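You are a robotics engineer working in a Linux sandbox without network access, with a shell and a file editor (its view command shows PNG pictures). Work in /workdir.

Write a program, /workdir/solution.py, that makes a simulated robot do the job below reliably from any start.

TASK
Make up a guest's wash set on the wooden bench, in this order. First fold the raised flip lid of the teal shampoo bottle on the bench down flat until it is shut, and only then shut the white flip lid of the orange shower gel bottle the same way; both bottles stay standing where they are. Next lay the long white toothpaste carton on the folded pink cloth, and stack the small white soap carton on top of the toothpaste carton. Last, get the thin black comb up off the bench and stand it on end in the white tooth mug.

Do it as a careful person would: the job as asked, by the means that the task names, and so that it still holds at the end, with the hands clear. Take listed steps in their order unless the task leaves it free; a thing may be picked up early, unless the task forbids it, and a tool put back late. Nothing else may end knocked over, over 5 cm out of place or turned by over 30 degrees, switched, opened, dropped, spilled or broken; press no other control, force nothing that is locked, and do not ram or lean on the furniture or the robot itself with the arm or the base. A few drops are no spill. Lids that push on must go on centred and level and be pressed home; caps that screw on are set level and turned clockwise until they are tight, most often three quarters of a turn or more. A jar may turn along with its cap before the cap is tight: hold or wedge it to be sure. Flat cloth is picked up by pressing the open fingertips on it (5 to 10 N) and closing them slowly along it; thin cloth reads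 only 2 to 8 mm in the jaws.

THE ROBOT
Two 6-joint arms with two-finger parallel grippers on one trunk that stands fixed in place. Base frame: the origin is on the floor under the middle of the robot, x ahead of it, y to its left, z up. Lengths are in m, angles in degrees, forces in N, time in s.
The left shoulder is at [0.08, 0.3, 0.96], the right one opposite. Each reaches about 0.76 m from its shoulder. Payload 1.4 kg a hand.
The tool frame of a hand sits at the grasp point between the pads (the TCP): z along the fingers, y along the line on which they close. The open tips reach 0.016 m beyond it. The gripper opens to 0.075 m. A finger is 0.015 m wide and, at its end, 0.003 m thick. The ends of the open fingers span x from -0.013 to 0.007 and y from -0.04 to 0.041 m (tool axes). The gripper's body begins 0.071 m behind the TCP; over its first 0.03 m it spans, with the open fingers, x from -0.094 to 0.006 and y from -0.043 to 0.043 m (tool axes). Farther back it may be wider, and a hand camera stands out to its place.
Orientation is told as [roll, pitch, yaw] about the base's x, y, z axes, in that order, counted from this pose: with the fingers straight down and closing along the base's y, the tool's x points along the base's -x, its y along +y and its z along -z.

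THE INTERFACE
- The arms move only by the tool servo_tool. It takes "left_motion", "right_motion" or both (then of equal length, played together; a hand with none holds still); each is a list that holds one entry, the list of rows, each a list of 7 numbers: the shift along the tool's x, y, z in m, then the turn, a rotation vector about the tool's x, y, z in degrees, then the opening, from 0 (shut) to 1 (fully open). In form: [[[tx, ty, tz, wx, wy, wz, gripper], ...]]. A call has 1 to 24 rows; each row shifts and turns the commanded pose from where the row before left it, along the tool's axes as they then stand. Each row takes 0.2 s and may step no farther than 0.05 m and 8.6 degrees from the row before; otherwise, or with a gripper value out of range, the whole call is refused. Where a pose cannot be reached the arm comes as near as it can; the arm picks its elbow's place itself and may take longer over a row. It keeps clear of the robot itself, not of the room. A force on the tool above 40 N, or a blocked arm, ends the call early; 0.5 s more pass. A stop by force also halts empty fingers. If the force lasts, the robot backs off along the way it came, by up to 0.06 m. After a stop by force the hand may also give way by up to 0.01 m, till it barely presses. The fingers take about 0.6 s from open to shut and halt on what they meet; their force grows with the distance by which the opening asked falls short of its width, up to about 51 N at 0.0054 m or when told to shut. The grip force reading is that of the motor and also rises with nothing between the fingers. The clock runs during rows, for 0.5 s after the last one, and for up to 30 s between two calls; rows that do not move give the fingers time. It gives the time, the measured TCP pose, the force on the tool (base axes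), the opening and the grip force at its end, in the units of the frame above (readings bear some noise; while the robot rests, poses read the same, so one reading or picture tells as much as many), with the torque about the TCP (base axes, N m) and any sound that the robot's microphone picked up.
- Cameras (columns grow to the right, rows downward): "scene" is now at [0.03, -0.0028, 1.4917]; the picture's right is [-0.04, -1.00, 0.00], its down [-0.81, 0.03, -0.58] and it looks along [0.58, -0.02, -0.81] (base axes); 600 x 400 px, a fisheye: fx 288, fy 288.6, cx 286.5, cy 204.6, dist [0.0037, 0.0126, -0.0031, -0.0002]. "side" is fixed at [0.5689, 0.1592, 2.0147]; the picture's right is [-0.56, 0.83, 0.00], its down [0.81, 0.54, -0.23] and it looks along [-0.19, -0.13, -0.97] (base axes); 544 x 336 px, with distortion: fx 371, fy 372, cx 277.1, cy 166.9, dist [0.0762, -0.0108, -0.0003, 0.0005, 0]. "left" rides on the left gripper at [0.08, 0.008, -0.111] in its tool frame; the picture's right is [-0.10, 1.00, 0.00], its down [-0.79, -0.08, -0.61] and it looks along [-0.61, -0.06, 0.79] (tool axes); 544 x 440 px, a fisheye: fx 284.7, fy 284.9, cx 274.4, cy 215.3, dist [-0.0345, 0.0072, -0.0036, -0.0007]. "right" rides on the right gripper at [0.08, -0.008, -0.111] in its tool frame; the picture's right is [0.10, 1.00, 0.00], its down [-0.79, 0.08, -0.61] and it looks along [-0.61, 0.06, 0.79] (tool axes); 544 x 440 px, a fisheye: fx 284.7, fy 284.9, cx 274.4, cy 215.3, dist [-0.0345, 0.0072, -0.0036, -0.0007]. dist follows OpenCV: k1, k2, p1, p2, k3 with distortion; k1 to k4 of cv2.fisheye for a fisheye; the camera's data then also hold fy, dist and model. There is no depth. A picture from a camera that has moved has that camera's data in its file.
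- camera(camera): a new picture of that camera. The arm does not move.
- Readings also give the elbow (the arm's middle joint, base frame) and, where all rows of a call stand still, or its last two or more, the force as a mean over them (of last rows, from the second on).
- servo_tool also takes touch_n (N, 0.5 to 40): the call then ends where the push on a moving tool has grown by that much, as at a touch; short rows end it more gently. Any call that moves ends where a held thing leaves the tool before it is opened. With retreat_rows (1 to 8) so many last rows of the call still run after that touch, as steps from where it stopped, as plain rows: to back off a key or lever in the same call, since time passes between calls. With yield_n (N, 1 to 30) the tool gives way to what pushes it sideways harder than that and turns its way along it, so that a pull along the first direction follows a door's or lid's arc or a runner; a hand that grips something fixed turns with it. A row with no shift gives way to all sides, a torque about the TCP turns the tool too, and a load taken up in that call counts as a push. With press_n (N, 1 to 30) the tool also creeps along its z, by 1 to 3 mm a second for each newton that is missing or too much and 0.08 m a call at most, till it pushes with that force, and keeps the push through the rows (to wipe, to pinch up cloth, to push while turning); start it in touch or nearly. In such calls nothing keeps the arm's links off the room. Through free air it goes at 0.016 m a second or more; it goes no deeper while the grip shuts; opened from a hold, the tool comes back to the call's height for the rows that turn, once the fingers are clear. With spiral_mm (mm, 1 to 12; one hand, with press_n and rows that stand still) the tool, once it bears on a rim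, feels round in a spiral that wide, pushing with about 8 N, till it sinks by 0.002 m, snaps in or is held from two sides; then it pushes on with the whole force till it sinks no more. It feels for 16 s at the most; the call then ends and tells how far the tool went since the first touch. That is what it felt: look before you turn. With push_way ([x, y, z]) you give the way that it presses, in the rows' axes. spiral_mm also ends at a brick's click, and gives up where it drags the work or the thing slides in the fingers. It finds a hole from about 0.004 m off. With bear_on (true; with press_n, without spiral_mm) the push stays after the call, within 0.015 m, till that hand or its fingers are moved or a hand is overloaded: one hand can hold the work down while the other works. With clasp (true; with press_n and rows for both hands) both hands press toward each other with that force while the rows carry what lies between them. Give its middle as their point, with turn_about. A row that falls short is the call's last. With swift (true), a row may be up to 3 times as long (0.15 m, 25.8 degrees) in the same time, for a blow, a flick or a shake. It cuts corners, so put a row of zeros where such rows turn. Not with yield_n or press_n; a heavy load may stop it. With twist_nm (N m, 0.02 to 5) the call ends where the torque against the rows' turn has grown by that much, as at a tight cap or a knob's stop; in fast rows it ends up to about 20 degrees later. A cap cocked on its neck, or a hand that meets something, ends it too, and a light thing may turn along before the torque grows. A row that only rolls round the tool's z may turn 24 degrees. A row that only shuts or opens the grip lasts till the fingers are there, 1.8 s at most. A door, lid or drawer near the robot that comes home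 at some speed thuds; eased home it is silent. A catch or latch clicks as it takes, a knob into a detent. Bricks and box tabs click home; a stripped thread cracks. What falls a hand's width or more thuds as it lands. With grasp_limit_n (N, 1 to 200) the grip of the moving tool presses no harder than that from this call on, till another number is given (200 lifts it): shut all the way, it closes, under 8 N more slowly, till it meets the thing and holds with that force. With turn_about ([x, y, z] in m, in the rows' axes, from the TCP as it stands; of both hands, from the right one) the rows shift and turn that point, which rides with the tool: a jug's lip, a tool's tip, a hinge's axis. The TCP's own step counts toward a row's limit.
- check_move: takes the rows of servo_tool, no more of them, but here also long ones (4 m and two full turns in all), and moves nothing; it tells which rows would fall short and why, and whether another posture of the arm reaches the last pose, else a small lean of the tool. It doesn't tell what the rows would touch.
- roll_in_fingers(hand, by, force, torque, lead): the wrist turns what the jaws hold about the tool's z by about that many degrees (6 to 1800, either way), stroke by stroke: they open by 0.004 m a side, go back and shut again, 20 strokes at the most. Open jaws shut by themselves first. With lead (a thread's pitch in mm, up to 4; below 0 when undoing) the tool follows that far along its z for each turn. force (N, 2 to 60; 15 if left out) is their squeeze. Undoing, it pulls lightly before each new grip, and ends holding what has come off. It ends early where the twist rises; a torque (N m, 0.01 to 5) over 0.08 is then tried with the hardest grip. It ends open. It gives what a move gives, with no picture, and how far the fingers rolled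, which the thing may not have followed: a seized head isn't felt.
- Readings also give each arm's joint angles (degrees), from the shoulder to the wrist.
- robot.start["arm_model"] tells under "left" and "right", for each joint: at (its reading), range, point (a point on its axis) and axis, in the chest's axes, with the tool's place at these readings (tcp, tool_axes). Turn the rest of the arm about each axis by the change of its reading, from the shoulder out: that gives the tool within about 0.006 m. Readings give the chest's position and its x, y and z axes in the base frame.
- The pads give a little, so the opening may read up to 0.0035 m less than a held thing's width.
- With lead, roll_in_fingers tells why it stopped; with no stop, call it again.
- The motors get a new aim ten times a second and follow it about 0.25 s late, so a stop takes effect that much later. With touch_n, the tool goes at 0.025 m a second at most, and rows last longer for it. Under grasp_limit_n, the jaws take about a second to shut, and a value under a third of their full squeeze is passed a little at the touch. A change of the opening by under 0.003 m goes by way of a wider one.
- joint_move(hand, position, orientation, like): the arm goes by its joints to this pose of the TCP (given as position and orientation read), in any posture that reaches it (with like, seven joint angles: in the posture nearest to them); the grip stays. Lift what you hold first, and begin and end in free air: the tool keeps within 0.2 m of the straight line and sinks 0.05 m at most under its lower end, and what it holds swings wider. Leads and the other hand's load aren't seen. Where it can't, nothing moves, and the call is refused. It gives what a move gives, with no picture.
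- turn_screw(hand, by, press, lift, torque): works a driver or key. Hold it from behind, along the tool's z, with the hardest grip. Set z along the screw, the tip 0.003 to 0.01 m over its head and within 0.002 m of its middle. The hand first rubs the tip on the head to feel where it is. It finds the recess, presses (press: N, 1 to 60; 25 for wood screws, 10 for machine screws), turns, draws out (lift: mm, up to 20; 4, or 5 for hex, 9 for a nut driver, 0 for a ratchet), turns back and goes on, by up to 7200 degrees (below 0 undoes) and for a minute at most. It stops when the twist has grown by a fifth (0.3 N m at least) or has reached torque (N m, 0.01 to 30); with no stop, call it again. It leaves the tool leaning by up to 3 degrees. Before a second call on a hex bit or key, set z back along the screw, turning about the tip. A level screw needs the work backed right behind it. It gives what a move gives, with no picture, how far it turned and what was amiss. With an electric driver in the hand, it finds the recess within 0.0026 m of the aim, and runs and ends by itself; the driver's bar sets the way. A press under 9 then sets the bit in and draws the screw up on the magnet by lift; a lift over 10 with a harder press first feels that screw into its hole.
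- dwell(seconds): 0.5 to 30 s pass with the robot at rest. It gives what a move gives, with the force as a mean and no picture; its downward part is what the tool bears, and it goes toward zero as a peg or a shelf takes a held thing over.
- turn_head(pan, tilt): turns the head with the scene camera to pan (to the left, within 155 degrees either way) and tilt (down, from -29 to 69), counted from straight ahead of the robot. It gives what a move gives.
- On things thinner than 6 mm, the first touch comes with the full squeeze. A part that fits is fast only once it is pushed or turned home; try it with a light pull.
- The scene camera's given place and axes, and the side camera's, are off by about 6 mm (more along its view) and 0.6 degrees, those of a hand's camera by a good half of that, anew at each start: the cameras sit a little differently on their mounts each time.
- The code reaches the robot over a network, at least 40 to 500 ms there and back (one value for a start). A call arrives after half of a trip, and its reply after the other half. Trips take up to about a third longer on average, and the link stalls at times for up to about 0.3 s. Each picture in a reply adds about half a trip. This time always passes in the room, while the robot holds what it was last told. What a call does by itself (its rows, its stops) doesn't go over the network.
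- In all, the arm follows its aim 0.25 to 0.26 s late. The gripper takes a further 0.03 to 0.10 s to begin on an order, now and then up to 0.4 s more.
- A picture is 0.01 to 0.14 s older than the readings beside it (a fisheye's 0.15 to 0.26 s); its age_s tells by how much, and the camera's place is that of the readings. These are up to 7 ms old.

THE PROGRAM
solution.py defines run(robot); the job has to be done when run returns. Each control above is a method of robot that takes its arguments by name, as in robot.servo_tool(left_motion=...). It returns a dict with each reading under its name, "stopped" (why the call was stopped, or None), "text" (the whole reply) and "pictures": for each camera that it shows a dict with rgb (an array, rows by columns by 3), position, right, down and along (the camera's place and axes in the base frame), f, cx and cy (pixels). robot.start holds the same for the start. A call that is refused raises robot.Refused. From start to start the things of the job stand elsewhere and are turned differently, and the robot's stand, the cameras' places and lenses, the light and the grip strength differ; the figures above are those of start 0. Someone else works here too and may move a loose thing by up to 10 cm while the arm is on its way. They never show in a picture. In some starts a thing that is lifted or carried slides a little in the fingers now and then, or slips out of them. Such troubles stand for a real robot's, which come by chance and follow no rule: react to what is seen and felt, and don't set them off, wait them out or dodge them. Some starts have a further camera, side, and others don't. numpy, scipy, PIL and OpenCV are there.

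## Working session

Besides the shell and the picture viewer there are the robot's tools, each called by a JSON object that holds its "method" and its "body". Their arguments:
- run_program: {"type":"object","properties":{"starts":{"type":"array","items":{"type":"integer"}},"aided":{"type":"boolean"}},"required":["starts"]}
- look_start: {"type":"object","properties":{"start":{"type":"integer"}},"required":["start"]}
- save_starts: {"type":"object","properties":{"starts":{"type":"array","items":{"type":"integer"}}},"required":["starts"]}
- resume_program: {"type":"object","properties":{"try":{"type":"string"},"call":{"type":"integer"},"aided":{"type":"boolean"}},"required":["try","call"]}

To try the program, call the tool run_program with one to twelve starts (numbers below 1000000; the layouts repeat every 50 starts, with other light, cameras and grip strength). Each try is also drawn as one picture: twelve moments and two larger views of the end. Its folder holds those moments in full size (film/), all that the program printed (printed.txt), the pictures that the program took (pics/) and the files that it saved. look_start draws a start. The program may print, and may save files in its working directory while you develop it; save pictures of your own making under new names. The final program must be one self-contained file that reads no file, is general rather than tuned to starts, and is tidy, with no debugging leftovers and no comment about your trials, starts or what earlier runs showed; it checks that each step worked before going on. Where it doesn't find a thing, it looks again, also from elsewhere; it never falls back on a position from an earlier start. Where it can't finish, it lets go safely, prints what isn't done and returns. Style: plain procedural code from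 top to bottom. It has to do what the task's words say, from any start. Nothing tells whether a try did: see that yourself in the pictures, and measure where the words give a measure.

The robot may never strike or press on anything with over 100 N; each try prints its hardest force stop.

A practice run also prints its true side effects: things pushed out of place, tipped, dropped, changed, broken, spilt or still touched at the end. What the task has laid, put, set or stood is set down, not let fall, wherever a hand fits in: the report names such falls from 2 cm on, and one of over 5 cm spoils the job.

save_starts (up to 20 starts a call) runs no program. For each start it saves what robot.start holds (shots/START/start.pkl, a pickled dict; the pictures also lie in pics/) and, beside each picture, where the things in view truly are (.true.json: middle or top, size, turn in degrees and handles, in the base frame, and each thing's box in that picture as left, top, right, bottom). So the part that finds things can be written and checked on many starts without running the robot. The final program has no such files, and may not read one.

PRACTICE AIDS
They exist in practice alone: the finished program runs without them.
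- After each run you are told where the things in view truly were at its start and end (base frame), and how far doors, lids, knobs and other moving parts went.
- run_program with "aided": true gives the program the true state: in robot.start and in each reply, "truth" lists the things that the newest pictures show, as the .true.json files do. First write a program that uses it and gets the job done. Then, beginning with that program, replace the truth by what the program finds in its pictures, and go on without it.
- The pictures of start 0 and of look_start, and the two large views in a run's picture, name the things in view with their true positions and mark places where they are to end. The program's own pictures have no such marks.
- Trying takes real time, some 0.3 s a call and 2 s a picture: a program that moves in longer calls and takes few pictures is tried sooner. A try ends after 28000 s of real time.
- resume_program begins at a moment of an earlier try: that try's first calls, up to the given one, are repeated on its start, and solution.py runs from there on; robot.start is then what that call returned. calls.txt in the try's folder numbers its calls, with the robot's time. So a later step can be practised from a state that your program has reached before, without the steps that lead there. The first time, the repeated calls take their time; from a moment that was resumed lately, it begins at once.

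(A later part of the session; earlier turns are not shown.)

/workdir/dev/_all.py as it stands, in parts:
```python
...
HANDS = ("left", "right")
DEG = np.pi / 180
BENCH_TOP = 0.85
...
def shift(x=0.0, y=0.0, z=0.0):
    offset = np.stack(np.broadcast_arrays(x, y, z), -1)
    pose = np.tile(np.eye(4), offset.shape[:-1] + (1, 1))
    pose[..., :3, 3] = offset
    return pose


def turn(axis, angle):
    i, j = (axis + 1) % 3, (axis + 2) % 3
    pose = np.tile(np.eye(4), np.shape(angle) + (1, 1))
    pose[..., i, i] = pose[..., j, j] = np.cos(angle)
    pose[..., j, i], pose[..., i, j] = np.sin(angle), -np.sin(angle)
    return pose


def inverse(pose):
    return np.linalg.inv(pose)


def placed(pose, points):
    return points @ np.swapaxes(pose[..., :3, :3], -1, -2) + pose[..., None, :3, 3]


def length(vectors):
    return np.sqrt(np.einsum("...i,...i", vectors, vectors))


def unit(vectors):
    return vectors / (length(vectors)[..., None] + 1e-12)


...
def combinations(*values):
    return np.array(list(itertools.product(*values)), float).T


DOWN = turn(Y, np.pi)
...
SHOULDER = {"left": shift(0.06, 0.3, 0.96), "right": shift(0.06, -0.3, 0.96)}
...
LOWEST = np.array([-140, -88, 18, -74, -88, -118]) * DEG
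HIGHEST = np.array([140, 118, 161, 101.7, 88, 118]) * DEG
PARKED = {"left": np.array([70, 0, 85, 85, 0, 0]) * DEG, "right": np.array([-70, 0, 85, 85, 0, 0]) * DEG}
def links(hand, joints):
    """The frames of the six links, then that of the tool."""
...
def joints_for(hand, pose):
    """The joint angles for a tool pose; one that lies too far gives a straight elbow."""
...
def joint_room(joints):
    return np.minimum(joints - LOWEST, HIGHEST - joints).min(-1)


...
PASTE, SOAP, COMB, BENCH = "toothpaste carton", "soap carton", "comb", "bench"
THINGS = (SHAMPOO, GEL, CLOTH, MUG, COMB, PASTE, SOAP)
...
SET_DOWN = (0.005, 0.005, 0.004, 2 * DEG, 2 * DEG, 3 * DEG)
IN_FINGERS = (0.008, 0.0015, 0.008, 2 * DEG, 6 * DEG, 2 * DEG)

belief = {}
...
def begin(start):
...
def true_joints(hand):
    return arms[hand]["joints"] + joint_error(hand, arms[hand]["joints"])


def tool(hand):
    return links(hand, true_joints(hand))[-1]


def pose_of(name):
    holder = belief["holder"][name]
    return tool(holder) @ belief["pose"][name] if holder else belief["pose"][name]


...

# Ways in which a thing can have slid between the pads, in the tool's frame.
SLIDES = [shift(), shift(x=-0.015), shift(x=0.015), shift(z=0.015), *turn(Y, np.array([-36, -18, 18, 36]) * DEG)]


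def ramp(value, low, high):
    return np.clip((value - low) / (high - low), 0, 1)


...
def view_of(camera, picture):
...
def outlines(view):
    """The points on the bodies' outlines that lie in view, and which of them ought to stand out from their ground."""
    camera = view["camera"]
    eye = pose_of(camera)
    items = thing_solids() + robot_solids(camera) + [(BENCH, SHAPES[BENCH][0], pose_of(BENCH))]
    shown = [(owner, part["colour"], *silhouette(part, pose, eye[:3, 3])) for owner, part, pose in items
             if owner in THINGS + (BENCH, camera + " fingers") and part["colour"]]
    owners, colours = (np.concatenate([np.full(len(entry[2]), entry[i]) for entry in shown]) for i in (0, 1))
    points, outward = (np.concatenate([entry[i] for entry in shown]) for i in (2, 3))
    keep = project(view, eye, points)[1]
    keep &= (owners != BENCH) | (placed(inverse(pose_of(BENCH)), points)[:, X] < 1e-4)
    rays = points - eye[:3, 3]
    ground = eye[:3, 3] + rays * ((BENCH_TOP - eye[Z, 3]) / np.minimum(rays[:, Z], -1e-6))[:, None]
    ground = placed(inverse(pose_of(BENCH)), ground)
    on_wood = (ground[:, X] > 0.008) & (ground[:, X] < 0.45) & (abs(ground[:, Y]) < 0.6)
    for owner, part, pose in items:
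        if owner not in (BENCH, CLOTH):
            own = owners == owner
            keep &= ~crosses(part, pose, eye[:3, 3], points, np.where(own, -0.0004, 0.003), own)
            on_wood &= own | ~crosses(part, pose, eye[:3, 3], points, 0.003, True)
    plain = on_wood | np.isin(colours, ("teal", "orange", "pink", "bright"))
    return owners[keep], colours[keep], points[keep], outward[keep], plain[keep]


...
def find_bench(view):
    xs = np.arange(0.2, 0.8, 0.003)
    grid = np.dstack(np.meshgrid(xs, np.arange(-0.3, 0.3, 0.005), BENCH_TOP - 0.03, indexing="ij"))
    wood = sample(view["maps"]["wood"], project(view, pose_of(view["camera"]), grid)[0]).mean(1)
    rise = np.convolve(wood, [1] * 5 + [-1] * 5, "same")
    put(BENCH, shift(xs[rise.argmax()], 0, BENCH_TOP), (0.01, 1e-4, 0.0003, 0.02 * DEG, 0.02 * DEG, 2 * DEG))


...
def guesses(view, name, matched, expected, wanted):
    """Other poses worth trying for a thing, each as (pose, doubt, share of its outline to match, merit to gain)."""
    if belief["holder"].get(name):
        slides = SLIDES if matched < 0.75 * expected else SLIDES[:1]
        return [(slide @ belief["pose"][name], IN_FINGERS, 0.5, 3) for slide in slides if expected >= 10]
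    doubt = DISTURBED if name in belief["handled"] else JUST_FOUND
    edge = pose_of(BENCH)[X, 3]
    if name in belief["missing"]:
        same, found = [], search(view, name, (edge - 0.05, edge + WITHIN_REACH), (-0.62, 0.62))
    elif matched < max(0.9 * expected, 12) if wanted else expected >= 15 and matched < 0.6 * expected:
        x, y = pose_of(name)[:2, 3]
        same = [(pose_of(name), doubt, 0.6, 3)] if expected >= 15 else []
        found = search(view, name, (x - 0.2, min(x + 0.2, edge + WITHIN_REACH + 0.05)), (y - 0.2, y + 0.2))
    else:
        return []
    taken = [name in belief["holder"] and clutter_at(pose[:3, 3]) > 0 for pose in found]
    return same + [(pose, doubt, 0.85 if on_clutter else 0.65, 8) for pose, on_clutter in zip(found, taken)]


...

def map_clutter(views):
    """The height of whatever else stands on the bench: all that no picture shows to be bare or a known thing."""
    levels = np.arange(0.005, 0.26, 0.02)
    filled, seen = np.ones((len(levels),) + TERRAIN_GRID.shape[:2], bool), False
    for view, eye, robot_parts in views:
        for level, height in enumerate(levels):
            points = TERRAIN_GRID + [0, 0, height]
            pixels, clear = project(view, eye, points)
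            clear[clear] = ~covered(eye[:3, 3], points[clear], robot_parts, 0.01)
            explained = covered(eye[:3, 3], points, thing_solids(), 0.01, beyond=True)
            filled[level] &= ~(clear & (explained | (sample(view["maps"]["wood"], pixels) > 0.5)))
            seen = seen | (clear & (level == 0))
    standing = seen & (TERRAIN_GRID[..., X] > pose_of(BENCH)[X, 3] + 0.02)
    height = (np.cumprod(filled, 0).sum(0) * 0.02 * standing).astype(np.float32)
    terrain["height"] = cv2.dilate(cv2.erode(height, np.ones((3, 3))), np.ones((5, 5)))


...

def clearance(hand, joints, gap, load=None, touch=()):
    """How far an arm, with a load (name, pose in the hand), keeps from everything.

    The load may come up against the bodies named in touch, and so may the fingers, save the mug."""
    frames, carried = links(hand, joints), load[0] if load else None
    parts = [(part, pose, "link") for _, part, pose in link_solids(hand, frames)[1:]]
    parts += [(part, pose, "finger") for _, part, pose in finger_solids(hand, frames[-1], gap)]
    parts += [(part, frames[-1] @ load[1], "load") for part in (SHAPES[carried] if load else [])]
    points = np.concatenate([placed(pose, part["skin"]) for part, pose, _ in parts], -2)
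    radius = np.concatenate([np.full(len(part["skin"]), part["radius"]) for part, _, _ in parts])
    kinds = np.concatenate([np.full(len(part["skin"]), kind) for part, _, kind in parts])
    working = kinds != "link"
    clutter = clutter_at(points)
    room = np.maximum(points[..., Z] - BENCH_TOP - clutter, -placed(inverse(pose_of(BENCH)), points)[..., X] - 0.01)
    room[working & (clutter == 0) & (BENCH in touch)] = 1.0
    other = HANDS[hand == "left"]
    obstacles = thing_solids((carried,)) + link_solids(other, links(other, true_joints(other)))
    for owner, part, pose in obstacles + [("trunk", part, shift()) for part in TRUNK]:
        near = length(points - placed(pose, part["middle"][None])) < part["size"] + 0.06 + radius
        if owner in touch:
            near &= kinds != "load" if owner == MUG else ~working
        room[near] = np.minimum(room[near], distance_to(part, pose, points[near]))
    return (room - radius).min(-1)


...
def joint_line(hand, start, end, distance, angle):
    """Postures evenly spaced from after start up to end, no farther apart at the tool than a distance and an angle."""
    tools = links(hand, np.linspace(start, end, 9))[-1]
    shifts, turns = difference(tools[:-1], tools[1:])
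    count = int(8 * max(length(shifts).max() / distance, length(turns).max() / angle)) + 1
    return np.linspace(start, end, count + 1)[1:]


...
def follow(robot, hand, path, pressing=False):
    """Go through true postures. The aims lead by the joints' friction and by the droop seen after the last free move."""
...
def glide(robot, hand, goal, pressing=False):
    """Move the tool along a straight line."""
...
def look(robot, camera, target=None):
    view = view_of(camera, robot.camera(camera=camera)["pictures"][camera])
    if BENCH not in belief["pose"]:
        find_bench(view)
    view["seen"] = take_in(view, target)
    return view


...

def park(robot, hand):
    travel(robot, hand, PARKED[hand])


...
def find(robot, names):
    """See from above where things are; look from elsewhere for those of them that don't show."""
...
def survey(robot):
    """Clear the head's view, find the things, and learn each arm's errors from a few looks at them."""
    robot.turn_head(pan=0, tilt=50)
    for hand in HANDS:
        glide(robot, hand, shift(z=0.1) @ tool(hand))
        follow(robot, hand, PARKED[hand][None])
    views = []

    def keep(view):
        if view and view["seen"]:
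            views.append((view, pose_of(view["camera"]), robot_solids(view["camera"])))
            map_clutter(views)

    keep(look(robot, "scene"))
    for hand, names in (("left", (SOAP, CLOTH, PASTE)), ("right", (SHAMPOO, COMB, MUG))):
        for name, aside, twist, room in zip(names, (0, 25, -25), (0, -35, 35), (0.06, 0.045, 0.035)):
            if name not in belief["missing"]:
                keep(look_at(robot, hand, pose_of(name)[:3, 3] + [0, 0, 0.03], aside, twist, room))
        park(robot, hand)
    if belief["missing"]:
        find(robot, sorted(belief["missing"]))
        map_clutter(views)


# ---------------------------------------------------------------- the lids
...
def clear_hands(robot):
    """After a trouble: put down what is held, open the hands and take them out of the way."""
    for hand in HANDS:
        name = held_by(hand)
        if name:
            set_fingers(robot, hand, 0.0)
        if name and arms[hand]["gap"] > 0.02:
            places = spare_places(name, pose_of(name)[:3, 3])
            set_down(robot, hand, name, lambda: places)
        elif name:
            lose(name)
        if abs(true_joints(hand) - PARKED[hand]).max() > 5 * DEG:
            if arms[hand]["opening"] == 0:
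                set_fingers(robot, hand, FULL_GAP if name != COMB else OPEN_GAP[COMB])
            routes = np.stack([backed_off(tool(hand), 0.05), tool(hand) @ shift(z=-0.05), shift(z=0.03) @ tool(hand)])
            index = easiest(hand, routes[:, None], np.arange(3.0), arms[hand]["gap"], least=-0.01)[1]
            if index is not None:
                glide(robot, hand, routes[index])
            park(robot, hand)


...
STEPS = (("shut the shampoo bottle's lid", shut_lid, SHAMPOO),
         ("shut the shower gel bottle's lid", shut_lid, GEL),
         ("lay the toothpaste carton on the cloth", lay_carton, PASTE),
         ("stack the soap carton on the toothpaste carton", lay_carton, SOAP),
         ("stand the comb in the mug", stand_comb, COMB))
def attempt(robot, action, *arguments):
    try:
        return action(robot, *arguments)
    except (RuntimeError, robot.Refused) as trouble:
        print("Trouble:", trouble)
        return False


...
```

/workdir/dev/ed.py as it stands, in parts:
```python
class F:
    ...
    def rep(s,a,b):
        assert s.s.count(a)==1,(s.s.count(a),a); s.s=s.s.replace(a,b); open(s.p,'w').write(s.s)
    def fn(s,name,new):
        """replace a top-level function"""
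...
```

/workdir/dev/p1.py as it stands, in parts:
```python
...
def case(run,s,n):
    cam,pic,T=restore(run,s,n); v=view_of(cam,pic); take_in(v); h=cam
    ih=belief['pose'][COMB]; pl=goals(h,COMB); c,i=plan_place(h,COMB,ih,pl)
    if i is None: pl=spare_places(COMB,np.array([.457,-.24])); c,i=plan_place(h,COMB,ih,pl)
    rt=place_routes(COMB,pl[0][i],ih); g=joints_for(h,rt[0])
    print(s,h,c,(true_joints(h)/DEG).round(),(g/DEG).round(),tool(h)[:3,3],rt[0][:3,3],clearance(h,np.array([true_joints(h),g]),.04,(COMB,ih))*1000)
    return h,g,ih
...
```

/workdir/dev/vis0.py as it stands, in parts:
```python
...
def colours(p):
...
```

```bash
cd /workdir && cp -r src src_bak4 && ls dev && for f in dev/load.py dev/dbg.py dev/p1.py dev/p2.py dev/v4.py dev/h1.py dev/ed.py lg.sh dev/u7.py; do echo "#### $f"; cat $f; done; ls; python tab2.py | head -60
```

```text
_all.py
base0.py
cal0.pkl
cam0.py
dbg.py
ed.py
exp2.py
exp3.py
exp4.py
exp5.py
exp_head.py
gt.py
h1.py
hooks.py
k.py
kin0.py
load.py
mv0.py
p1.py
p2.py
res.pkl
resume.py
t1.py
t10.py
t11.py
t12.py
t13.py
t14.py
t2.py
t3.py
t4.py
t5.py
t6.py
t7.py
t8.py
t9.py
tr.py
u1.py
u2.py
u3.py
u4.py
u5.py
u6.py
u7.py
u8.py
v1.py
v2.py
v3.py
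v4.py
v5.py
v6.py
v7.py
vis0.py
x1.py
x2.py
x20.py
#### dev/load.py
import glob
SRC=''.join(open(f).read() for f in sorted(glob.glob('/workdir/src/?_*.py')))
open('/workdir/dev/_all.py','w').write(SRC)
exec(compile(SRC,'/workdir/dev/_all.py','exec')); exec(open('/workdir/dev/dbg.py').read())
#### dev/dbg.py
# offline helpers; exec'd on top of the program's namespace
import pickle, sys, time, glob, json
np.set_printoptions(suppress=True,precision=2,linewidth=200)
TRUE={SHAMPOO:'shampoo bottle',GEL:'shower gel bottle',CLOTH:'folded cleaning cloth',MUG:'tooth mug',PASTE:'toothpaste box',SOAP:'soap box',COMB:'comb'}
SHORT={SHAMPOO:'teal',GEL:'oran',CLOTH:'clot',MUG:'mug',PASTE:'past',SOAP:'soap',COMB:'comb',BENCH:'bnch','left fingers':'fing','right fingers':'fing'}
def start_truth(s):
    T={}
    for f in glob.glob(f'/workdir/shots/{s%50}/pics/*.true.json'):
        for t in json.load(open(f))['things']: T[t['name']]=t
    return T
def true_pose(T,n):
    t=T[TRUE[n]]; return shift(t['centre'][0],t['centre'][1],BENCH_TOP)@turn(Z,0 if n in(SHAMPOO,GEL,MUG) else t['yaw']*DEG)
def err(n,T):
    if n not in belief['pose'] or TRUE[n] not in T: return None
    p=pose_of(n); t=T[TRUE[n]]; c=placed(p,np.array([[0,0,SIZE[n][2]/2]]))[0]; per=90 if n==CLOTH else 180
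    return np.r_[(c-t['centre'])*1000,0 if n==MUG else (heading(p)/DEG-t.get('yaw',0)+(90 if n in LIDS else 0)+per/2)%per-per/2]
def sheet(ims,cols,name):
    h=max(i.shape[0] for i in ims); w=max(i.shape[1] for i in ims); rows=-(-len(ims)//cols)
    W=np.zeros((rows*h,cols*w,3),np.uint8)
    for i,m in enumerate(ims):
        if m.ndim==2: m=np.dstack([m]*3)
        W[i//cols*h:i//cols*h+m.shape[0],i%cols*w:i%cols*w+m.shape[1]]=m
    cv2.imwrite(name,W[...,::-1])
def overlay(view,S=1,mask=False):
    im=cv2.resize((np.clip(view['rgb']/255,0,1)**.75*255).astype(np.uint8),None,fx=S,fy=S,interpolation=cv2.INTER_CUBIC); eye=pose_of(view['camera'])
    o,c,p,n,_=outlines(view)
    for a in project(view,eye,p)[0]: cv2.circle(im,tuple(np.round((a+.5)*S-.5).astype(int)),1,(0,255,0),-1)
    if mask:
        for ow,part,pose in robot_solids(view['camera']):
            P=placed(pose,(part['skin'][:,None]+part['radius']*unit(block(*[(-1,0,1)]*3))).reshape(-1,3)); uv,ok=project(view,eye,P)
            if ok.sum()>3: cv2.polylines(im,[cv2.convexHull((uv[ok]*S).astype(np.int32))],True,(255,0,0),1)
    return im
def tstr(t): return ' '.join('%s %d/%d'%(SHORT[n],*t[n]) for n in t if t[n][1])
def restore(run,s,n):
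    camera,b,a,c,h,pic,T=pickle.load(open('/workdir/runs/%03d_start%d/st_%03d.pkl'%(run,s,n),'rb'))
    belief.update(b); arms.update(a); cameras.update(c); terrain.update(height=h); return camera,pic,T
def marks(view,S=1,only=None):
    im=cv2.resize((np.clip(view['rgb']/255,0,1)**.7*255).astype(np.uint8),None,fx=S,fy=S,interpolation=cv2.INTER_CUBIC); px,m,pl,fo,ow=view['dbg']
    for a,x,y,f,o in zip(px,m,pl,fo,ow):
        if only is None or o==only: cv2.circle(im,tuple(np.round((a+.5)*S-.5).astype(int)),1 if S<2 else 2,(0,255,0) if x else (255,255,0) if not y else (255,0,255) if f else (255,0,0),-1)
    return im
def crop(view,name,size=300):
    px,m,pl,fo,ow=view['dbg']; p=px[ow==name]; c=(p.min(0)+p.max(0))/2; h=max(30,(p.max(0)-p.min(0)).max()/2+12); S=size/2/h
    im=marks(view,S,name); im=cv2.copyMakeBorder(im,size,size,size,size,0); x,y=(c*S+size/2).astype(int); return im[y:y+size,x:x+size].copy()
def cases(spec):
    for run,s,hi in spec:
        for f in sorted(glob.glob('/workdir/runs/%03d_start%d/st_*.pkl'%(run,s))):
            if int(f[-7:-4])<=hi: yield run,s,int(f[-7:-4])
GOOD=[(10,0,130),(11,1,180),(11,2,42),(11,3,42),(11,4,125),(11,5,39),(11,9,27),(11,12,41),(11,24,39)]
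#### dev/p1.py
exec(open('/workdir/dev/load.py').read())
def case(run,s,n):
    cam,pic,T=restore(run,s,n); v=view_of(cam,pic); take_in(v); h=cam
    ih=belief['pose'][COMB]; pl=goals(h,COMB); c,i=plan_place(h,COMB,ih,pl)
    if i is None: pl=spare_places(COMB,np.array([.457,-.24])); c,i=plan_place(h,COMB,ih,pl)
    rt=place_routes(COMB,pl[0][i],ih); g=joints_for(h,rt[0])
    print(s,h,c,(true_joints(h)/DEG).round(),(g/DEG).round(),tool(h)[:3,3],rt[0][:3,3],clearance(h,np.array([true_joints(h),g]),.04,(COMB,ih))*1000)
    return h,g,ih
if __name__=='__main__':
  for run,s,n in((20,22,115),(20,31,140)):
    h,g,ih=case(run,s,n); ends=np.array([true_joints(h),g]); N=waypoints(h,ends,0); t0=time.process_time(); cl=clearance(h,N,.04,(COMB,ih)); print('t/posture',(time.process_time()-t0)/len(N),(cl>.02).sum())
    print((cl[:48].reshape(6,4,2)[...,0]*1000).round(),(cl[:48].reshape(6,4,2)[...,1]*1000).round())
    for e in ends:
        print(np.sort([clearance(h,joint_line(h,e,x,.015,5*DEG),.04,(COMB,ih)).min()*1000 for x in N[cl>.02]])[::-1][:30].round())
    H=terrain['height']; 
    for r in H[10:50:2]:
        if r.any(): print(''.join('.123456789abcdefgh'[int(round(x/.02))] for x in r[::-1]))
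#### dev/p2.py
exec(open('/workdir/dev/u6.py').read().split("if __name__")[0])
def table(n,top=8):
    on={h:onward_costs(h,n) for h in HANDS}
    for h in HANDS:
        O,S,C=GRIPS[n]; rt=pick_routes(h,n,pose_of(n)@O); J=joints_for(h,rt); st=strain(J).max(-1); ok=np.where(np.isfinite(st))[0]
        cl=np.array([clearance(h,J[g],OPEN_GAP[n],None,(n,BENCH)).min() for g in ok])
        tot=C[ok]+st[ok]+4*ramp(cl,.018,.004)**2+20*ramp(cl,.004,0)
        for key,t in(('free',tot),('onward',tot+on[h][ok])):
            print(h,key)
            for i in np.argsort(t)[:top]:
                if np.isfinite(t[i]): g=ok[i]; print('   ',desc(n,g),'c%.1f strain%.1f clear%.0f onward %.1f'%(C[g],st[g],cl[i]*1000,on[h][g]),(J[g,2]/DEG).round())
if __name__=='__main__':
    run,s,k=map(int,sys.argv[1:4]); cam,pic,T=restore(run,s,k); take_in(view_of(cam,pic),COMB)
    for h in HANDS: arms[h]['joints']=PARKED[h].copy()
    print(pose_of(COMB)[:2,3],heading(pose_of(COMB))/DEG); table(COMB,5)
#### dev/v4.py
exec(open('/workdir/dev/load.py').read())
R={True:[],False:[]}
for f in sorted(glob.glob('runs/01[0178]_start*/st_*.pkl')):
    run,s,n=int(f[5:8]),int(f.split('start')[1].split('/')[0]),int(f[-7:-4]); cam,pic,T=restore(run,s,n)
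    if MUG not in belief['pose'] or BENCH not in belief['pose'] or 'tooth mug' not in T or T['tooth mug']['tilt']>5 or belief['holder'].get(COMB) or (run,s)==(18,6) or n>175 and s==15: continue
    if length(err(MUG,T)[:2])>25: continue
    c=T.get('comb'); inm=bool(c and c['tilt']>60)
    if not inm and (n%3 or c is None and n>120): continue
    v=view_of(cam,pic); fit(v); R[inm].append((round(float(comb_in_mug(v)),2),cam[0],run,s,n))
for c in "srl":
    p=sorted(r for r in R[True] if r[1]==c); q=sorted(r for r in R[False] if r[1]==c)[::-1]; print(c,len(p),[(r[0],)+r[3:] for r in p[:24]]); print("  neg",len(q),[(r[0],)+r[2:] for r in q[:9]])
#### dev/h1.py
exec(open('/workdir/dev/load.py').read())
import re
def ecen(n,T): return (placed(pose_of(n),np.array([[0,0,SIZE[n][2]/2]]))[0]-T[TRUE[n]]['centre'])*1000
for d in sorted(glob.glob('/workdir/runs/0[12]*_start*')):
    run,s=map(int,re.findall(r'\d+',d.split('/')[-1]))
    if run<17 or run==19 or (len(sys.argv)>1 and run<int(sys.argv[1])): continue
    cur=None; line='%d/%d'%(run,s); TT={}; fs=sorted(glob.glob(d+'/st_*.pkl'))
    for f in fs:
        k=int(f[-7:-4]); cam,pic,T=restore(run,s,k); TT.update(T); held=[(n,h) for n,h in belief['holder'].items() if h and n in THINGS]
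        if not held: cur=None; continue
        n,h=held[0]; base={COMB:MUG,PASTE:CLOTH,SOAP:PASTE}[n]
        if TRUE[n] not in T: continue
        e=ecen(n,T)-ecen(base,TT); R=tool(h)[:3,:3]
        if cur!=n: line+='\n  %s:'%SHORT[n]; cur=n
        line+=' %d%s[%.0f %.0f %.0f]'%(k,cam[0],*e)
    print(line.replace('\n','') if 1 else line)
#### dev/ed.py
class F:
    def __init__(s,n):
        import glob; s.p=glob.glob('/workdir/src/%s_*.py'%n)[0]; s.s=open(s.p).read()
    def rep(s,a,b):
        assert s.s.count(a)==1,(s.s.count(a),a); s.s=s.s.replace(a,b); open(s.p,'w').write(s.s)
    def fn(s,name,new):
        """replace a top-level function"""
        import re
        m=re.search(r'^def %s\(.*?(?=^\S|\Z)'%name,s.s[s.s.index('def %s('%name):].replace('\ndef ','\ndef ',1),re.S|re.M)
        i=s.s.index('def %s('%name); j=re.search(r'\n(?=[^\s)])',s.s[i:]); j=i+j.start()+1 if j else len(s.s)
        s.s=s.s[:i]+(new.strip('\n')+'\n\n\n' if new.strip() else '')+s.s[j:]
        if j>=len(s.s): s.s=s.s.rstrip('\n')+'\n'
        open(s.p,'w').write(s.s)
#### lg.sh
#!/bin/sh
# lg.sh run start from to [things-to-drop]
awk -v a=$3 -v b=$4 '$1+0>=a && $1+0<=b' /workdir/runs/$(printf %03d $1)_start$2/out.txt | grep -v "> find" | sed -E "s/ \??(${5:-fing}) [0-9]+\/[0-9]+(\[[^]]*\])?//g; s/np.float64//g; s/array//g; s/  +/ /g" | cut -c1-200
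#### dev/u7.py
exec(open('/workdir/dev/u6.py').read().split("if __name__")[0])
fp=free_path
def free_path(h,goal,gap,load,room,seed=0):
    if seed: print('slow seed',seed); return fp(h,goal,gap,load,room,seed)
    t0=time.process_time()
    try: r=fp(h,goal,gap,load,room); dt=time.process_time()-t0; dt>2 and print('slow %.1f'%dt,len(r))
    except RuntimeError:
        print('FAIL',h,load and load[0],(true_joints(h)/DEG).round(),(goal/DEG).round(),links(h,true_joints(h))[-1][:3,3],links(h,goal)[-1][:3,3],clearance(h,np.array([true_joints(h),goal]),gap,load)*1000); raise
    if load and load[0]==COMB:
        P=np.array([true_joints(h)]+list(r)); st=np.concatenate([joint_line(h,a,b,.015,5*DEG) for a,b in zip(P,P[1:])]); c=(links(h,st)[-1]@load[1])[:,:3,3]
        print('ok',(true_joints(h)/DEG).round(),(goal/DEG).round(),'zmax %.2f'%c[:,2].max(),'min over bench %.3f'%(c[:,0].min()-pose_of(BENCH)[0,3]))
    return r
for s in map(int,sys.argv[1:]): job(s)
dev
lg.sh
mk.sh
ov.py
pics
runs
shots
solution.py
src
src_bak1
src_bak2
src_bak3
src_bak4
start0
tab.py
tab2.py
view
  0 4 | 0.51 -0.10   90| 0.51  0.02   90| 0.46  0.47   40| 0.41  0.20   90| 0.57  0.25   33| 0.41 -0.10  -87| 0.51 -0.25   41 0.85 110.0
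  1 4 | 0.61 -0.25   90| 0.61 -0.13   90| 0.56  0.29    6| 0.52  0.05   90| 0.73  0.10   89| 0.55 -0.17  -92| 0.56 -0.39  -22 0.85 110.0
  2 4 | 0.61 -0.15   90| 0.61 -0.03   90| 0.61  0.36  179| 0.52  0.15   90| 0.65  0.17   90| 0.53 -0.06  -98| 0.70 -0.28  -94 0.85 110.0
  3 4 | 0.61 -0.15   90| 0.61 -0.03   90| 0.58  0.40   53| 0.52  0.15   90| 0.67  0.19  -94| 0.51 -0.06  -93| 0.57 -0.38  142 0.85 110.0
  4 4 | 0.51 -0.25   90| 0.51 -0.13   90| 0.61  0.24  152| 0.41  0.05   90| 0.56  0.05 -169| 0.41 -0.24   86| 0.59 -0.30    5 0.85 110.0
  5 4 | 0.51 -0.10   90| 0.51  0.02   90| 0.52  0.43 -153| 0.41  0.24   82| 0.57  0.24  -85| 0.45 -0.05  -87| 0.43 -0.21 -151 0.85 110.0
  6 4 | 0.51 -0.15   90| 0.51 -0.03   90| 0.51  0.37   15| 0.41  0.15   90| 0.60  0.19   45| 0.42 -0.03   70| 0.62 -0.23   56 0.85 110.0
  7 4 | 0.46 -0.15   90| 0.46 -0.03   90| 0.53  0.47  -81| 0.38  0.11   85| 0.54  0.18   88| 0.38 -0.11  -85| 0.56 -0.28  101 0.85 110.0
  8 4 | 0.51 -0.15   90| 0.51 -0.03   90| 0.59  0.35   20| 0.41  0.15   90| 0.62  0.18   93| 0.40 -0.04   96| 0.55 -0.27  -10 0.85 110.0
  9 4 | 0.61 -0.15   90| 0.61 -0.03   90| 0.73  0.34 -161| 0.52  0.15   90| 0.65  0.17   90| 0.53 -0.04  -98| 0.57 -0.38  142 0.85 110.0
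 10 4 | 0.51 -0.20   90| 0.51 -0.08   90| 0.50  0.38  123| 0.40  0.08   89| 0.62  0.15  122| 0.41 -0.17   82| 0.62 -0.39   82 0.85 110.0
 11 4 | 0.61 -0.15   90| 0.61 -0.03   90| 0.58  0.40  170| 0.52  0.15   90| 0.72  0.18  -74| 0.52 -0.04  105| 0.56 -0.30 -170 0.85 110.0
 12 4 | 0.61 -0.15   90| 0.61 -0.03   90| 0.67  0.40  113| 0.52  0.15   90| 0.70  0.18    8| 0.54 -0.09   91| 0.54 -0.38  -10 0.85 110.0
 13 4 | 0.51 -0.15   90| 0.51 -0.03   90| 0.46  0.41 -101| 0.41  0.15   90| 0.57  0.18   84| 0.42 -0.07   90| 0.56 -0.31  138 0.85 110.0
 14 4 | 0.51 -0.10   90| 0.51  0.02   90| 0.50  0.46   -3| 0.41  0.20   90| 0.60  0.31  101| 0.42 -0.05  -93| 0.52 -0.33   80 0.85 110.0
 15 4 | 0.61 -0.15   90| 0.61 -0.03   90| 0.66  0.41 -122| 0.52  0.15   90| 0.71  0.19  -60| 0.53 -0.09  -81| 0.53 -0.34    5 0.85 110.0
 16 4 | 0.46 -0.15   90| 0.46 -0.03   90| 0.48  0.43   27| 0.38  0.13   72| 0.57  0.17  -88| 0.37 -0.06  -70| 0.56 -0.35  133 0.85 110.0
 17 4 | 0.51 -0.10   90| 0.51  0.02   90| 0.47  0.46    8| 0.41  0.20   90| 0.59  0.23 -114| 0.42 -0.01   72| 0.48 -0.22  128 0.85 110.0
 18 4 | 0.51 -0.15   90| 0.51 -0.03   90| 0.51  0.44   86| 0.43  0.10   36| 0.60  0.18   88| 0.42 -0.07   90| 0.59 -0.30  140 0.85 110.0
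 19 4 | 0.51 -0.15   90| 0.51 -0.03   90| 0.48  0.38  -36| 0.41  0.15   90| 0.55  0.17   90| 0.42 -0.06   80| 0.60 -0.31 -167 0.85 110.0
 20 4 | 0.61 -0.15   90| 0.61 -0.03   90| 0.69  0.34 -178| 0.52  0.15   90| 0.65  0.17   90| 0.50 -0.09   93| 0.51 -0.26 -165 0.85 110.0
 21 4 | 0.46 -0.20   90| 0.46 -0.08   90| 0.49  0.41  117| 0.36  0.16  103| 0.54  0.13  -70| 0.36 -0.06  -92| 0.44 -0.29 -163 0.85 110.0
 22 4 | 0.51 -0.15   90| 0.51 -0.03   90| 0.59  0.41  -81| 0.47  0.26  152| 0.64  0.19   -6| 0.42 -0.07   90| 0.42 -0.33   35 0.85 110.0
 23 4 | 0.51 -0.15   90| 0.51 -0.03   90| 0.49  0.38 -140| 0.41  0.15   90| 0.60  0.20   89| 0.40 -0.13   90| 0.61 -0.22  165 0.85 110.0
 24 4 | 0.61 -0.15   90| 0.61 -0.03   90| 0.66  0.36   85| 0.52  0.12   99| 0.68  0.14    3| 0.51 -0.12   92| 0.71 -0.33 -127 0.85 110.0
 25 4 | 0.51 -0.15   90| 0.51 -0.03   90| 0.49  0.37  -51| 0.41  0.15   90| 0.55  0.17   90| 0.45 -0.07  -90| 0.56 -0.30  107 0.85 110.0
 26 4 | 0.61 -0.15   90| 0.61 -0.03   90| 0.63  0.40   38| 0.52  0.15   90| 0.74  0.18   -3| 0.51 -0.19  101| 0.62 -0.31 -103 0.85 110.0
 27 4 | 0.51 -0.15   90| 0.51 -0.03   90| 0.48  0.39  142| 0.42  0.20   86| 0.63  0.18  -78| 0.42 -0.15  -84| 0.64 -0.22 -134 0.85 110.0
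 28 4 | 0.61 -0.15   90| 0.61 -0.03   90| 0.66  0.42 -111| 0.52  0.15   90| 0.67  0.17 -163| 0.53 -0.10   91| 0.57 -0.33    8 0.85 110.0
 29 4 | 0.51 -0.10   90| 0.51  0.02   90| 0.56  0.45   62| 0.41  0.20   90| 0.55  0.22   90| 0.42 -0.00   80| 0.61 -0.20 -120 0.85 110.0
 30 4 | 0.51 -0.15   90| 0.51 -0.03   90| 0.56  0.41 -106| 0.41  0.15   90| 0.56  0.14 -162| 0.40 -0.06  -96| 0.61 -0.28  -47 0.85 110.0
 31 4 | 0.51 -0.15   90| 0.51 -0.03   90| 0.46  0.45   88| 0.41  0.15   90| 0.55  0.17   90| 0.43 -0.07   98| 0.62 -0.16  118 0.85 110.0
 32 4 | 0.51 -0.15   90| 0.51 -0.03   90| 0.58  0.34  -12| 0.41  0.15   90| 0.56  0.16   -7| 0.42 -0.07   90| 0.63 -0.23 -175 0.85 110.0
 33 4 | 0.61 -0.15   90| 0.61 -0.03   90| 0.60  0.35   26| 0.52  0.15   90| 0.69  0.18  114| 0.54 -0.05  -99| 0.51 -0.32   87 0.85 110.0
 34 4 | 0.51 -0.10   90| 0.51  0.02   90| 0.46  0.43 -138| 0.40  0.24  -89| 0.55  0.22   90| 0.42 -0.06  -87| 0.56 -0.33  -15 0.85 110.0
 35 4 | 0.61 -0.15   90| 0.61 -0.03   90| 0.59  0.44   22| 0.54  0.15  -49| 0.73  0.21 -113| 0.52 -0.07   90| 0.60 -0.34  -86 0.85 110.0
 36 4 | 0.46 -0.15   90| 0.46 -0.03   90| 0.44  0.38   69| 0.36  0.15   90| 0.52  0.15    3| 0.39 -0.19  100| 0.55 -0.18   24 0.85 110.0
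 37 4 | 0.51 -0.15   90| 0.51 -0.03   90| 0.56  0.37  160| 0.41  0.18  -76| 0.57  0.13    2| 0.41 -0.05   88| 0.49 -0.34  -35 0.85 110.0
 38 4 | 0.61 -0.25   90| 0.61 -0.13   90| 0.60  0.34  108| 0.52  0.05   90| 0.67  0.08  -27| 0.52 -0.17   90| 0.56 -0.39  137 0.85 110.0
 39 4 | 0.46 -0.20   90| 0.46 -0.08   90| 0.49  0.39 -161| 0.36  0.10   90| 0.58  0.16  -13| 0.36 -0.17 -103| 0.56 -0.26 -169 0.85 110.0
```

```bash
cd /workdir && export OPENBLAS_NUM_THREADS=1 && cat > dev/w1.py <<'EOF'
exec(open('/workdir/dev/load.py').read())
P=set()
for s in range(40):
    st=pickle.load(open(f'/workdir/shots/{s}/start.pkl','rb'))
    for h in HANDS: P.add((h,)+tuple(np.round(st[h+'_position'],2))+tuple(np.round(np.array(st[h+'_orientation'])/3)*3))
for p in sorted(P): print(p)
for x in (.3,.35,.4,.45,.5,.55):
  for lean in (15,25,35):
    a=shift(x,.3,.885)@DOWN; b=shift(x,.3,1.0)@turn(Y,-lean*DEG)@DOWN
    J=[joints_for('left',shift(x,.3,.885+.115*t)@turn(Y,-lean*t*DEG)@DOWN) for t in np.linspace(0,1,6)]
    path=np.linspace(J[-1],PARKED['left'],8); T=links('left',path)[-1]
    print(x,lean,(J[0]/DEG).round(),(J[-1]/DEG).round(),min(joint_room(j) for j in J)/DEG,T[:,2,3].round(2))
print(links('left',PARKED['left'])[-1][:3,3])
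EOF
python dev/w1.py
```

```text
('left', np.float64(0.31), np.float64(0.3), np.float64(0.88), np.float64(-0.0), np.float64(-0.0), np.float64(0.0))
('left', np.float64(0.31), np.float64(0.3), np.float64(0.89), np.float64(0.0), np.float64(-0.0), np.float64(-0.0))
('left', np.float64(0.39), np.float64(0.3), np.float64(0.89), np.float64(-0.0), np.float64(0.0), np.float64(0.0))
('left', np.float64(0.4), np.float64(0.3), np.float64(0.88), np.float64(0.0), np.float64(-0.0), np.float64(-0.0))
('left', np.float64(0.4), np.float64(0.3), np.float64(0.89), np.float64(0.0), np.float64(-0.0), np.float64(0.0))
('left', np.float64(0.4), np.float64(0.3), np.float64(0.9), np.float64(0.0), np.float64(0.0), np.float64(-0.0))
('right', np.float64(0.3), np.float64(-0.3), np.float64(0.88), np.float64(0.0), np.float64(0.0), np.float64(0.0))
('right', np.float64(0.31), np.float64(-0.3), np.float64(0.88), np.float64(0.0), np.float64(-0.0), np.float64(0.0))
('right', np.float64(0.39), np.float64(-0.3), np.float64(0.88), np.float64(-0.0), np.float64(0.0), np.float64(0.0))
('right', np.float64(0.4), np.float64(-0.3), np.float64(0.88), np.float64(-0.0), np.float64(-0.0), np.float64(0.0))
('right', np.float64(0.4), np.float64(-0.3), np.float64(0.89), np.float64(0.0), np.float64(0.0), np.float64(0.0))
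('right', np.float64(0.5), np.float64(-0.3), np.float64(0.88), np.float64(-0.0), np.float64(-0.0), np.float64(-0.0))
0.3 15 [  0.   7. 106.  67.  -0.   0.] [  0. -11.  95.  81.  -0.   0.] 21.073930687250648 [1. 1. 1. 1. 1. 1. 1. 1.]
0.3 25 [  0.   7. 106.  67.  -0.   0.] [  0. -20. 104.  72.  -0.   0.] 30.020164222311806 [1. 1. 1. 1. 1. 1. 1. 1.]
0.3 35 [  0.   7. 106.  67.  -0.   0.] [  0. -30. 112.  63.  -0.   0.] 34.20791431067295 [1. 1. 1. 1. 1. 1. 1. 1.]
0.35 15 [ 0. 17. 93. 70. -0.  0.] [ 0. -0. 86. 79. -0.  0.] 22.200516864423246 [1. 1. 1. 1. 1. 1. 1. 1.]
0.35 25 [ 0. 17. 93. 70. -0.  0.] [  0. -10.  96.  69.  -0.   0.] 31.842558372234123 [1. 1. 1. 1. 1. 1. 1. 1.]
0.35 35 [ 0. 17. 93. 70. -0.  0.] [  0. -19. 106.  58.  -0.   0.] 31.842558372234123 [1. 1. 1. 1. 1. 1. 1. 1.]
0.4 15 [ 0. 27. 78. 74. -0.  0.] [ 0. 11. 74. 81. -0.  0.] 21.15068185378851 [1. 1. 1. 1. 1. 1. 1. 1.]
0.4 25 [ 0. 27. 78. 74. -0.  0.] [ 0.  1. 86. 68. -0.  0.] 27.54564537762055 [1. 1. 1. 1. 1. 1. 1. 1.]
0.4 35 [ 0. 27. 78. 74. -0.  0.] [ 0. -7. 97. 55. -0.  0.] 27.54564537762055 [1. 1. 1. 1. 1. 1. 1. 1.]
0.45 15 [ 0. 39. 61. 81. -0.  0.] [ 0. 23. 58. 84. -0.  0.] 17.59660380745636 [1.   1.   1.   1.01 1.01 1.   1.   1.  ]
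0.45 25 [ 0. 39. 61. 81. -0.  0.] [ 0. 12. 73. 69. -0.  0.] 20.938792321684343 [1. 1. 1. 1. 1. 1. 1. 1.]
0.45 35 [ 0. 39. 61. 81. -0.  0.] [ 0.  3. 87. 55. -0.  0.] 20.938792321684343 [1. 1. 1. 1. 1. 1. 1. 1.]
0.5 15 [ 0. 53. 35. 92. -0.  0.] [ 0. 37. 36. 92. -0.  0.] 9.873620232196622 [1.   1.01 1.01 1.01 1.01 1.01 1.01 1.  ]
0.5 25 [ 0. 53. 35. 92. -0.  0.] [ 0. 24. 58. 73. -0.  0.] 9.873620232196622 [1. 1. 1. 1. 1. 1. 1. 1.]
0.5 35 [ 0. 53. 35. 92. -0.  0.] [ 0. 14. 74. 57. -0.  0.] 9.873620232196622 [1. 1. 1. 1. 1. 1. 1. 1.]
0.55 15 [  0.  72.   0. 108.  -0.   0.] [  0.  58.   0. 107.  -0.   0.] -18.0 [0.99 1.01 1.02 1.03 1.03 1.02 1.02 1.  ]
0.55 25 [  0.  72.   0. 108.  -0.   0.] [ 0. 39. 34. 81. -0.  0.] -18.0 [1.   1.01 1.01 1.01 1.01 1.01 1.01 1.  ]
0.55 35 [  0.  72.   0. 108.  -0.   0.] [ 0. 26. 58. 61. -0.  0.] -18.0 [1. 1. 1. 1. 1. 1. 1. 1.]
[0.15 0.55 1.  ]
```

```bash
cd /workdir && export OPENBLAS_NUM_THREADS=1 && cat > /tmp/e1.py <<'EOF'
exec(open('/workdir/dev/ed.py').read())
e=F('e')
e.rep('''    if BENCH not in belief["pose"]:
        find_bench(view)
''','')
e.rep('''        glide(robot, hand, shift(z=0.1) @ tool(hand))
        follow(robot, hand, PARKED[hand][None])
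''','''        if not parked(hand):
            glide(robot, hand, shift(*tool(hand)[:2, 3], BENCH_TOP + 0.15) @ turn(Y, -25 * DEG) @ DOWN)
            follow(robot, hand, PARKED[hand][None])
''')
e.rep('''def park(robot, hand):''','''def parked(hand):
    return abs(true_joints(hand) - PARKED[hand]).max() < 8 * DEG


def park(robot, hand):''')
e.rep('''        map_clutter(views)
''' if False else '''        find(robot, sorted(belief["missing"]))
        map_clutter(views)
''','''        find(robot, sorted(belief["missing"]))
        map_clutter(views)
    return True
''')
f=F('f')
f.rep('if abs(true_joints(hand) - PARKED[hand]).max() > 5 * DEG:','if not parked(hand):')
f.fn('run','''
def persist(robot, tries, action, *arguments):
    for _ in range(tries):
        if attempt(robot, action, *arguments):
            return True
        attempt(robot, clear_hands)
    return False


def run(robot):
    begin(robot.start)
    find_bench(view_of("scene", robot.start["pictures"]["scene"]))
    persist(robot, 2, survey)
    for number, (_, action, name) in enumerate(STEPS):
        if not persist(robot, 10, action, name):
            for hand in filter(held_by, HANDS):
                attempt(robot, give_up_hold, hand)
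            print("Not done:", "; ".join(text for text, _, _ in STEPS[number:]))
            return
    print("The wash set is made up.")
''')
c=F('c')
c.rep('''
# Ways in which a thing can have slid between the pads, in the tool's frame.
SLIDES = [shift(), shift(x=-0.015), shift(x=0.015), shift(z=0.015), *turn(Y, np.array([-36, -18, 18, 36]) * DEG)]
''','')
c.rep('''        slides = SLIDES if matched < 0.75 * expected else SLIDES[:1]
        return [(slide @ belief["pose"][name], IN_FINGERS, 0.5, 3) for slide in slides if expected >= 10]
''','''        return [(belief["pose"][name], IN_FINGERS, 0.6, 3)] if expected >= 10 else []
''')
c.rep('''    return owners[keep], colours[keep]''','''    keep &= plain | ~np.isin(owners, [name for name in THINGS if belief["holder"].get(name)])
    return owners[keep], colours[keep]''')
b=F('b')
b.rep('2 * DEG, 6 * DEG, 2 * DEG)','2 * DEG, 4 * DEG, 2 * DEG)')
d=F('d')
d.fn('waypoints','''
def waypoints(hand, ends):
    """Postures to go by between two others: their tool poses raised and drawn in, and mixtures of those."""
    tools = links(hand, ends)[-1]
    inward = unit((SHOULDER[hand] - tools)[:, :3, 3] * [1, 1, 0])
    up, back = combinations((0.02, 0.04, 0.07, 0.11, 0.16, 0.24), (0.0, 0.04, 0.1, 0.16))[..., None, None]
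    raised = joints_for(hand, shift(*np.moveaxis(back * inward + up * [0, 0, 1], -1, 0)) @ tools).reshape(-1, 6)
    mixed = raised[RANDOM.integers(len(raised), size=(200, 6)), np.arange(6)] + RANDOM.normal(0, 0.2, (200, 6))
    return np.clip(np.concatenate([raised, mixed]), LOWEST + 4 * DEG, HIGHEST - 4 * DEG)
''')
d.fn('free_path','''
def free_path(hand, goal, gap, load, room, slack=0.003):
    """Waypoints from where the arm is to a posture, keeping room from everything wherever the two ends allow.

    The legs of the cheapest way are checked and priced one by one, while those not yet checked count ever dearer."""
    ends = np.array([true_joints(hand), goal])
    nodes = np.concatenate([ends, waypoints(hand, ends)])
    clear = clearance(hand, nodes, gap, load)
    usable = (clear > min(room, clear[:2].min())) | (np.arange(len(nodes)) < 2)
    nodes, clear = nodes[usable], clear[usable]
    heights = links(hand, nodes)[-1][:, Z, 3]
    tolls = 0.1 + 3 * np.maximum(heights - heights[:2].max(), 0) + ramp(clear, room, 0)
    costs = length(nodes[:, None] - nodes) + tolls
    checked = np.zeros(costs.shape, bool)
    for count in range(600):
        totals, before = dijkstra(np.where(checked, costs, costs * (1 + count / 150)), indices=0, return_predecessors=True)
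        if np.isinf(totals[1]):
            break
        way = [1]
        while way[0]:
            way.insert(0, before[way[0]])
        unchecked = [leg for leg in zip(way, way[1:]) if not checked[leg]]
        if not unchecked:
            return nodes[way[1:]]
        a, b = unchecked[0]
        steps = joint_line(hand, nodes[a], nodes[b], 0.015, 5 * DEG)
        gone = 0.002 * np.arange(1, len(steps) + 1)
        wanted = np.minimum(room, np.minimum(clear[a] + gone, clear[b] + gone[-1] - gone) - 0.004)
        lacking = max(0, (wanted - clearance(hand, steps, gap, load)).max())
        checked[a, b] = True
        costs[a, b] += 400 * lacking if lacking < slack else np.inf
        if lacking >= slack:
            costs[:, [node for node in (a, b) if node > 1]] += 0.05
        elif load:
            carried = (links(hand, steps)[-1] @ load[1])[:, :3, 3]
            costs[a, b] += ramp(placed(inverse(pose_of(BENCH)), carried)[:, X], 0.02, -0.02).sum() / 8
    if slack > 0.01:
        raise RuntimeError("no clear path")
    return free_path(hand, goal, gap, load, room, slack + 0.003)
''')
d.rep('''def clearance(''','''RANDOM = np.random.default_rng(0)


def clearance(''')
EOF
python /tmp/e1.py; cat dev/u6.py; cat dev/u1.py; cat > dev/p3.py <<'EOF'
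exec(open('/workdir/dev/p1.py').read().split("if __name__")[0])
for run,s,n in((20,22,115),(20,31,140)):
    h,g,ih=case(run,s,n)
    for k in range(4):
        t0=time.process_time()
        try: r=free_path(h,g,.04,(COMB,ih),.02)
        except RuntimeError as e: print(e,time.process_time()-t0); continue
        P=np.array([true_joints(h)]+list(r)); st=np.concatenate([joint_line(h,a,b,.015,5*DEG) for a,b in zip(P,P[1:])]); c=(links(h,st)[-1]@ih)[:,:3,3]
        print(len(r),'t%.1f'%(time.process_time()-t0),'zmax %.2f'%c[:,2].max(),'min over bench %.3f'%(c[:,0].min()-pose_of(BENCH)[0,3]),'clear',clearance(h,st,.04,(COMB,ih)).min())
EOF
python dev/p3.py
```

```text
exec(open('/workdir/dev/load.py').read())
print({n:len(g[0]) for n,g in GRIPS.items()},[len(p['skin']) for _,p in LINK_SHAPES+FINGERS])
def desc(n,g):
    o=GRIPS[n][0][g]; sq=GRIPS[n][1][g]; r=Rotation.from_matrix((o@DOWN)[:3,:3]).as_euler('ZXY',degrees=True)
    return 'x%.0f yaw%.0f roll%.0f lean%.0f'%(o[0,3]*1000,r[0],r[1],-r[2])
def setup(s):
    st=pickle.load(open(f'shots/{s}/start.pkl','rb')); T=start_truth(s); begin(st)
    put(BENCH,shift(T['shampoo bottle']['centre'][0]-.129,0,.85),JUST_FOUND)
    for n in THINGS: put(n,true_pose(T,n),JUST_FOUND)
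    for h in HANDS: arms[h]['joints']=PARKED[h].copy()
def job(s):
    setup(s); out=[]; t0=time.process_time()
    for n in(SHAMPOO,GEL):
        h,R=plan_lid(n); out.append(h[0]+'%.0f,%.0f'%tuple(Rotation.from_matrix((R@DOWN)[:3,:3]).as_euler('ZXY',degrees=True)[[0,2]]*[1,-1])); belief['lid'][n]=0
    for n in(PASTE,SOAP,COMB):
        for k in range(3):
            c0,h,g,stop=plan_transfer(n)
            if n==COMB and c0>7 and k==0:
                r=plan_rake()
                if r: out.append('RAKE c%.1f'%c0); put(n,pose_of(n)@r[2],JUST_FOUND); c0,h,g,stop=plan_transfer(n)
            if np.isinf(c0): out.append('FAIL '+n); break
            ih=inverse(GRIPS[n][1][g]); rt=pick_routes(h,n,pose_of(n)@GRIPS[n][0][g]); c1=plan_pick(h,n,pose_of(n),np.where(np.arange(len(GRIPS[n][0]))==g,0,np.inf))[0]
            pl=goals(h,n) if stop is None else (stop[None],np.zeros(1),(BENCH,)); c,i=plan_place(h,n,ih,pl)
            try:
                p0=free_path(h,joints_for(h,rt[0]),OPEN_GAP[n],None,.02); arms[h]['joints']=joints_for(h,rt[3]); pr=place_routes(n,pl[0][i],ih)
                p1=free_path(h,joints_for(h,pr[0]),.04,(n,ih),.02); put(n,pl[0][i],JUST_FOUND); arms[h]['joints']=joints_for(h,pr[3]); p2=free_path(h,PARKED[h],.075,None,.02); pp='%d%d%d'%(len(p0),len(p1),len(p2))
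            except RuntimeError as e: pp='NOPATH'; put(n,pl[0][i],JUST_FOUND)
            arms[h]['joints']=PARKED[h].copy()
            out.append('%s %s %s c%.1f+%.1f n%d %s%s'%(SHORT[n],h[0],desc(n,g),c1,c,i%4 if n!=COMB else 0,pp,'' if stop is None else ' STOP(%.2f %.2f %.0f)'%(*stop[:2,3],heading(stop)/DEG)))
            if stop is None: break
    print(s,'%.0fs'%(time.process_time()-t0),' | '.join(out),flush=True)
if __name__=='__main__':
    for s in map(int,sys.argv[1:]): job(s)
exec(open('/workdir/dev/load.py').read())
ims=[]; fit0=fit; last={}
for s in map(int,sys.argv[1:]):
    st=pickle.load(open(f'shots/{s}/start.pkl','rb')); T=start_truth(s); t0=time.process_time()
    begin(st); v=view_of('scene',st['pictures']['scene']); find_bench(v); seen=take_in(v); t1=time.process_time()-t0
    b=copy.deepcopy(belief); t=fit(v); belief.update(b)
    print(s,'%.1fs'%t1,' '.join('%s %s'%(SHORT[n],'--' if err(n,T) is None else '%d/%d[%.0f %.0f]'%(*t[n],length(err(n,T)[:2]),err(n,T)[3])) for n in THINGS),'bench %.0f'%((pose_of(BENCH)[0,3]-T['shampoo bottle']['centre'][0]+.129)*1000))
    ims.append(overlay(v,1.4,True)[70:420])
sheet(ims[:6],2,'view/a.png')
22 right 0.0 [  8.  25.  88.  64. -25.  99.] [-31.  -9.  80.  76. -59. -51.] [ 0.42 -0.14  0.9 ] [ 0.38 -0.35  1.13] [21.62 24.8 ]
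3 t0.7 zmax 1.10 min over bench -0.019 clear 0.021047672776606997
3 t0.8 zmax 1.10 min over bench -0.019 clear 0.021047672776606997
3 t0.7 zmax 1.10 min over bench -0.019 clear 0.021047672776606997
3 t0.7 zmax 1.10 min over bench -0.019 clear 0.021047672776606997
31 right 0.0069249680363259025 [ 41.  55.  29.  78. -18. -42.] [ 4. 30. 72. 75. 25. 82.] [0.45 0.06 0.9 ] [ 0.47 -0.31  0.9 ] [15.88 24.85]
3 t2.5 zmax 1.09 min over bench -0.030 clear 0.022742892391900207
3 t2.9 zmax 0.95 min over bench -0.094 clear 0.019617262205951322
2 t2.7 zmax 1.11 min over bench -0.130 clear 0.022407836216921058
3 t2.4 zmax 0.95 min over bench -0.074 clear 0.01912350328384492
```

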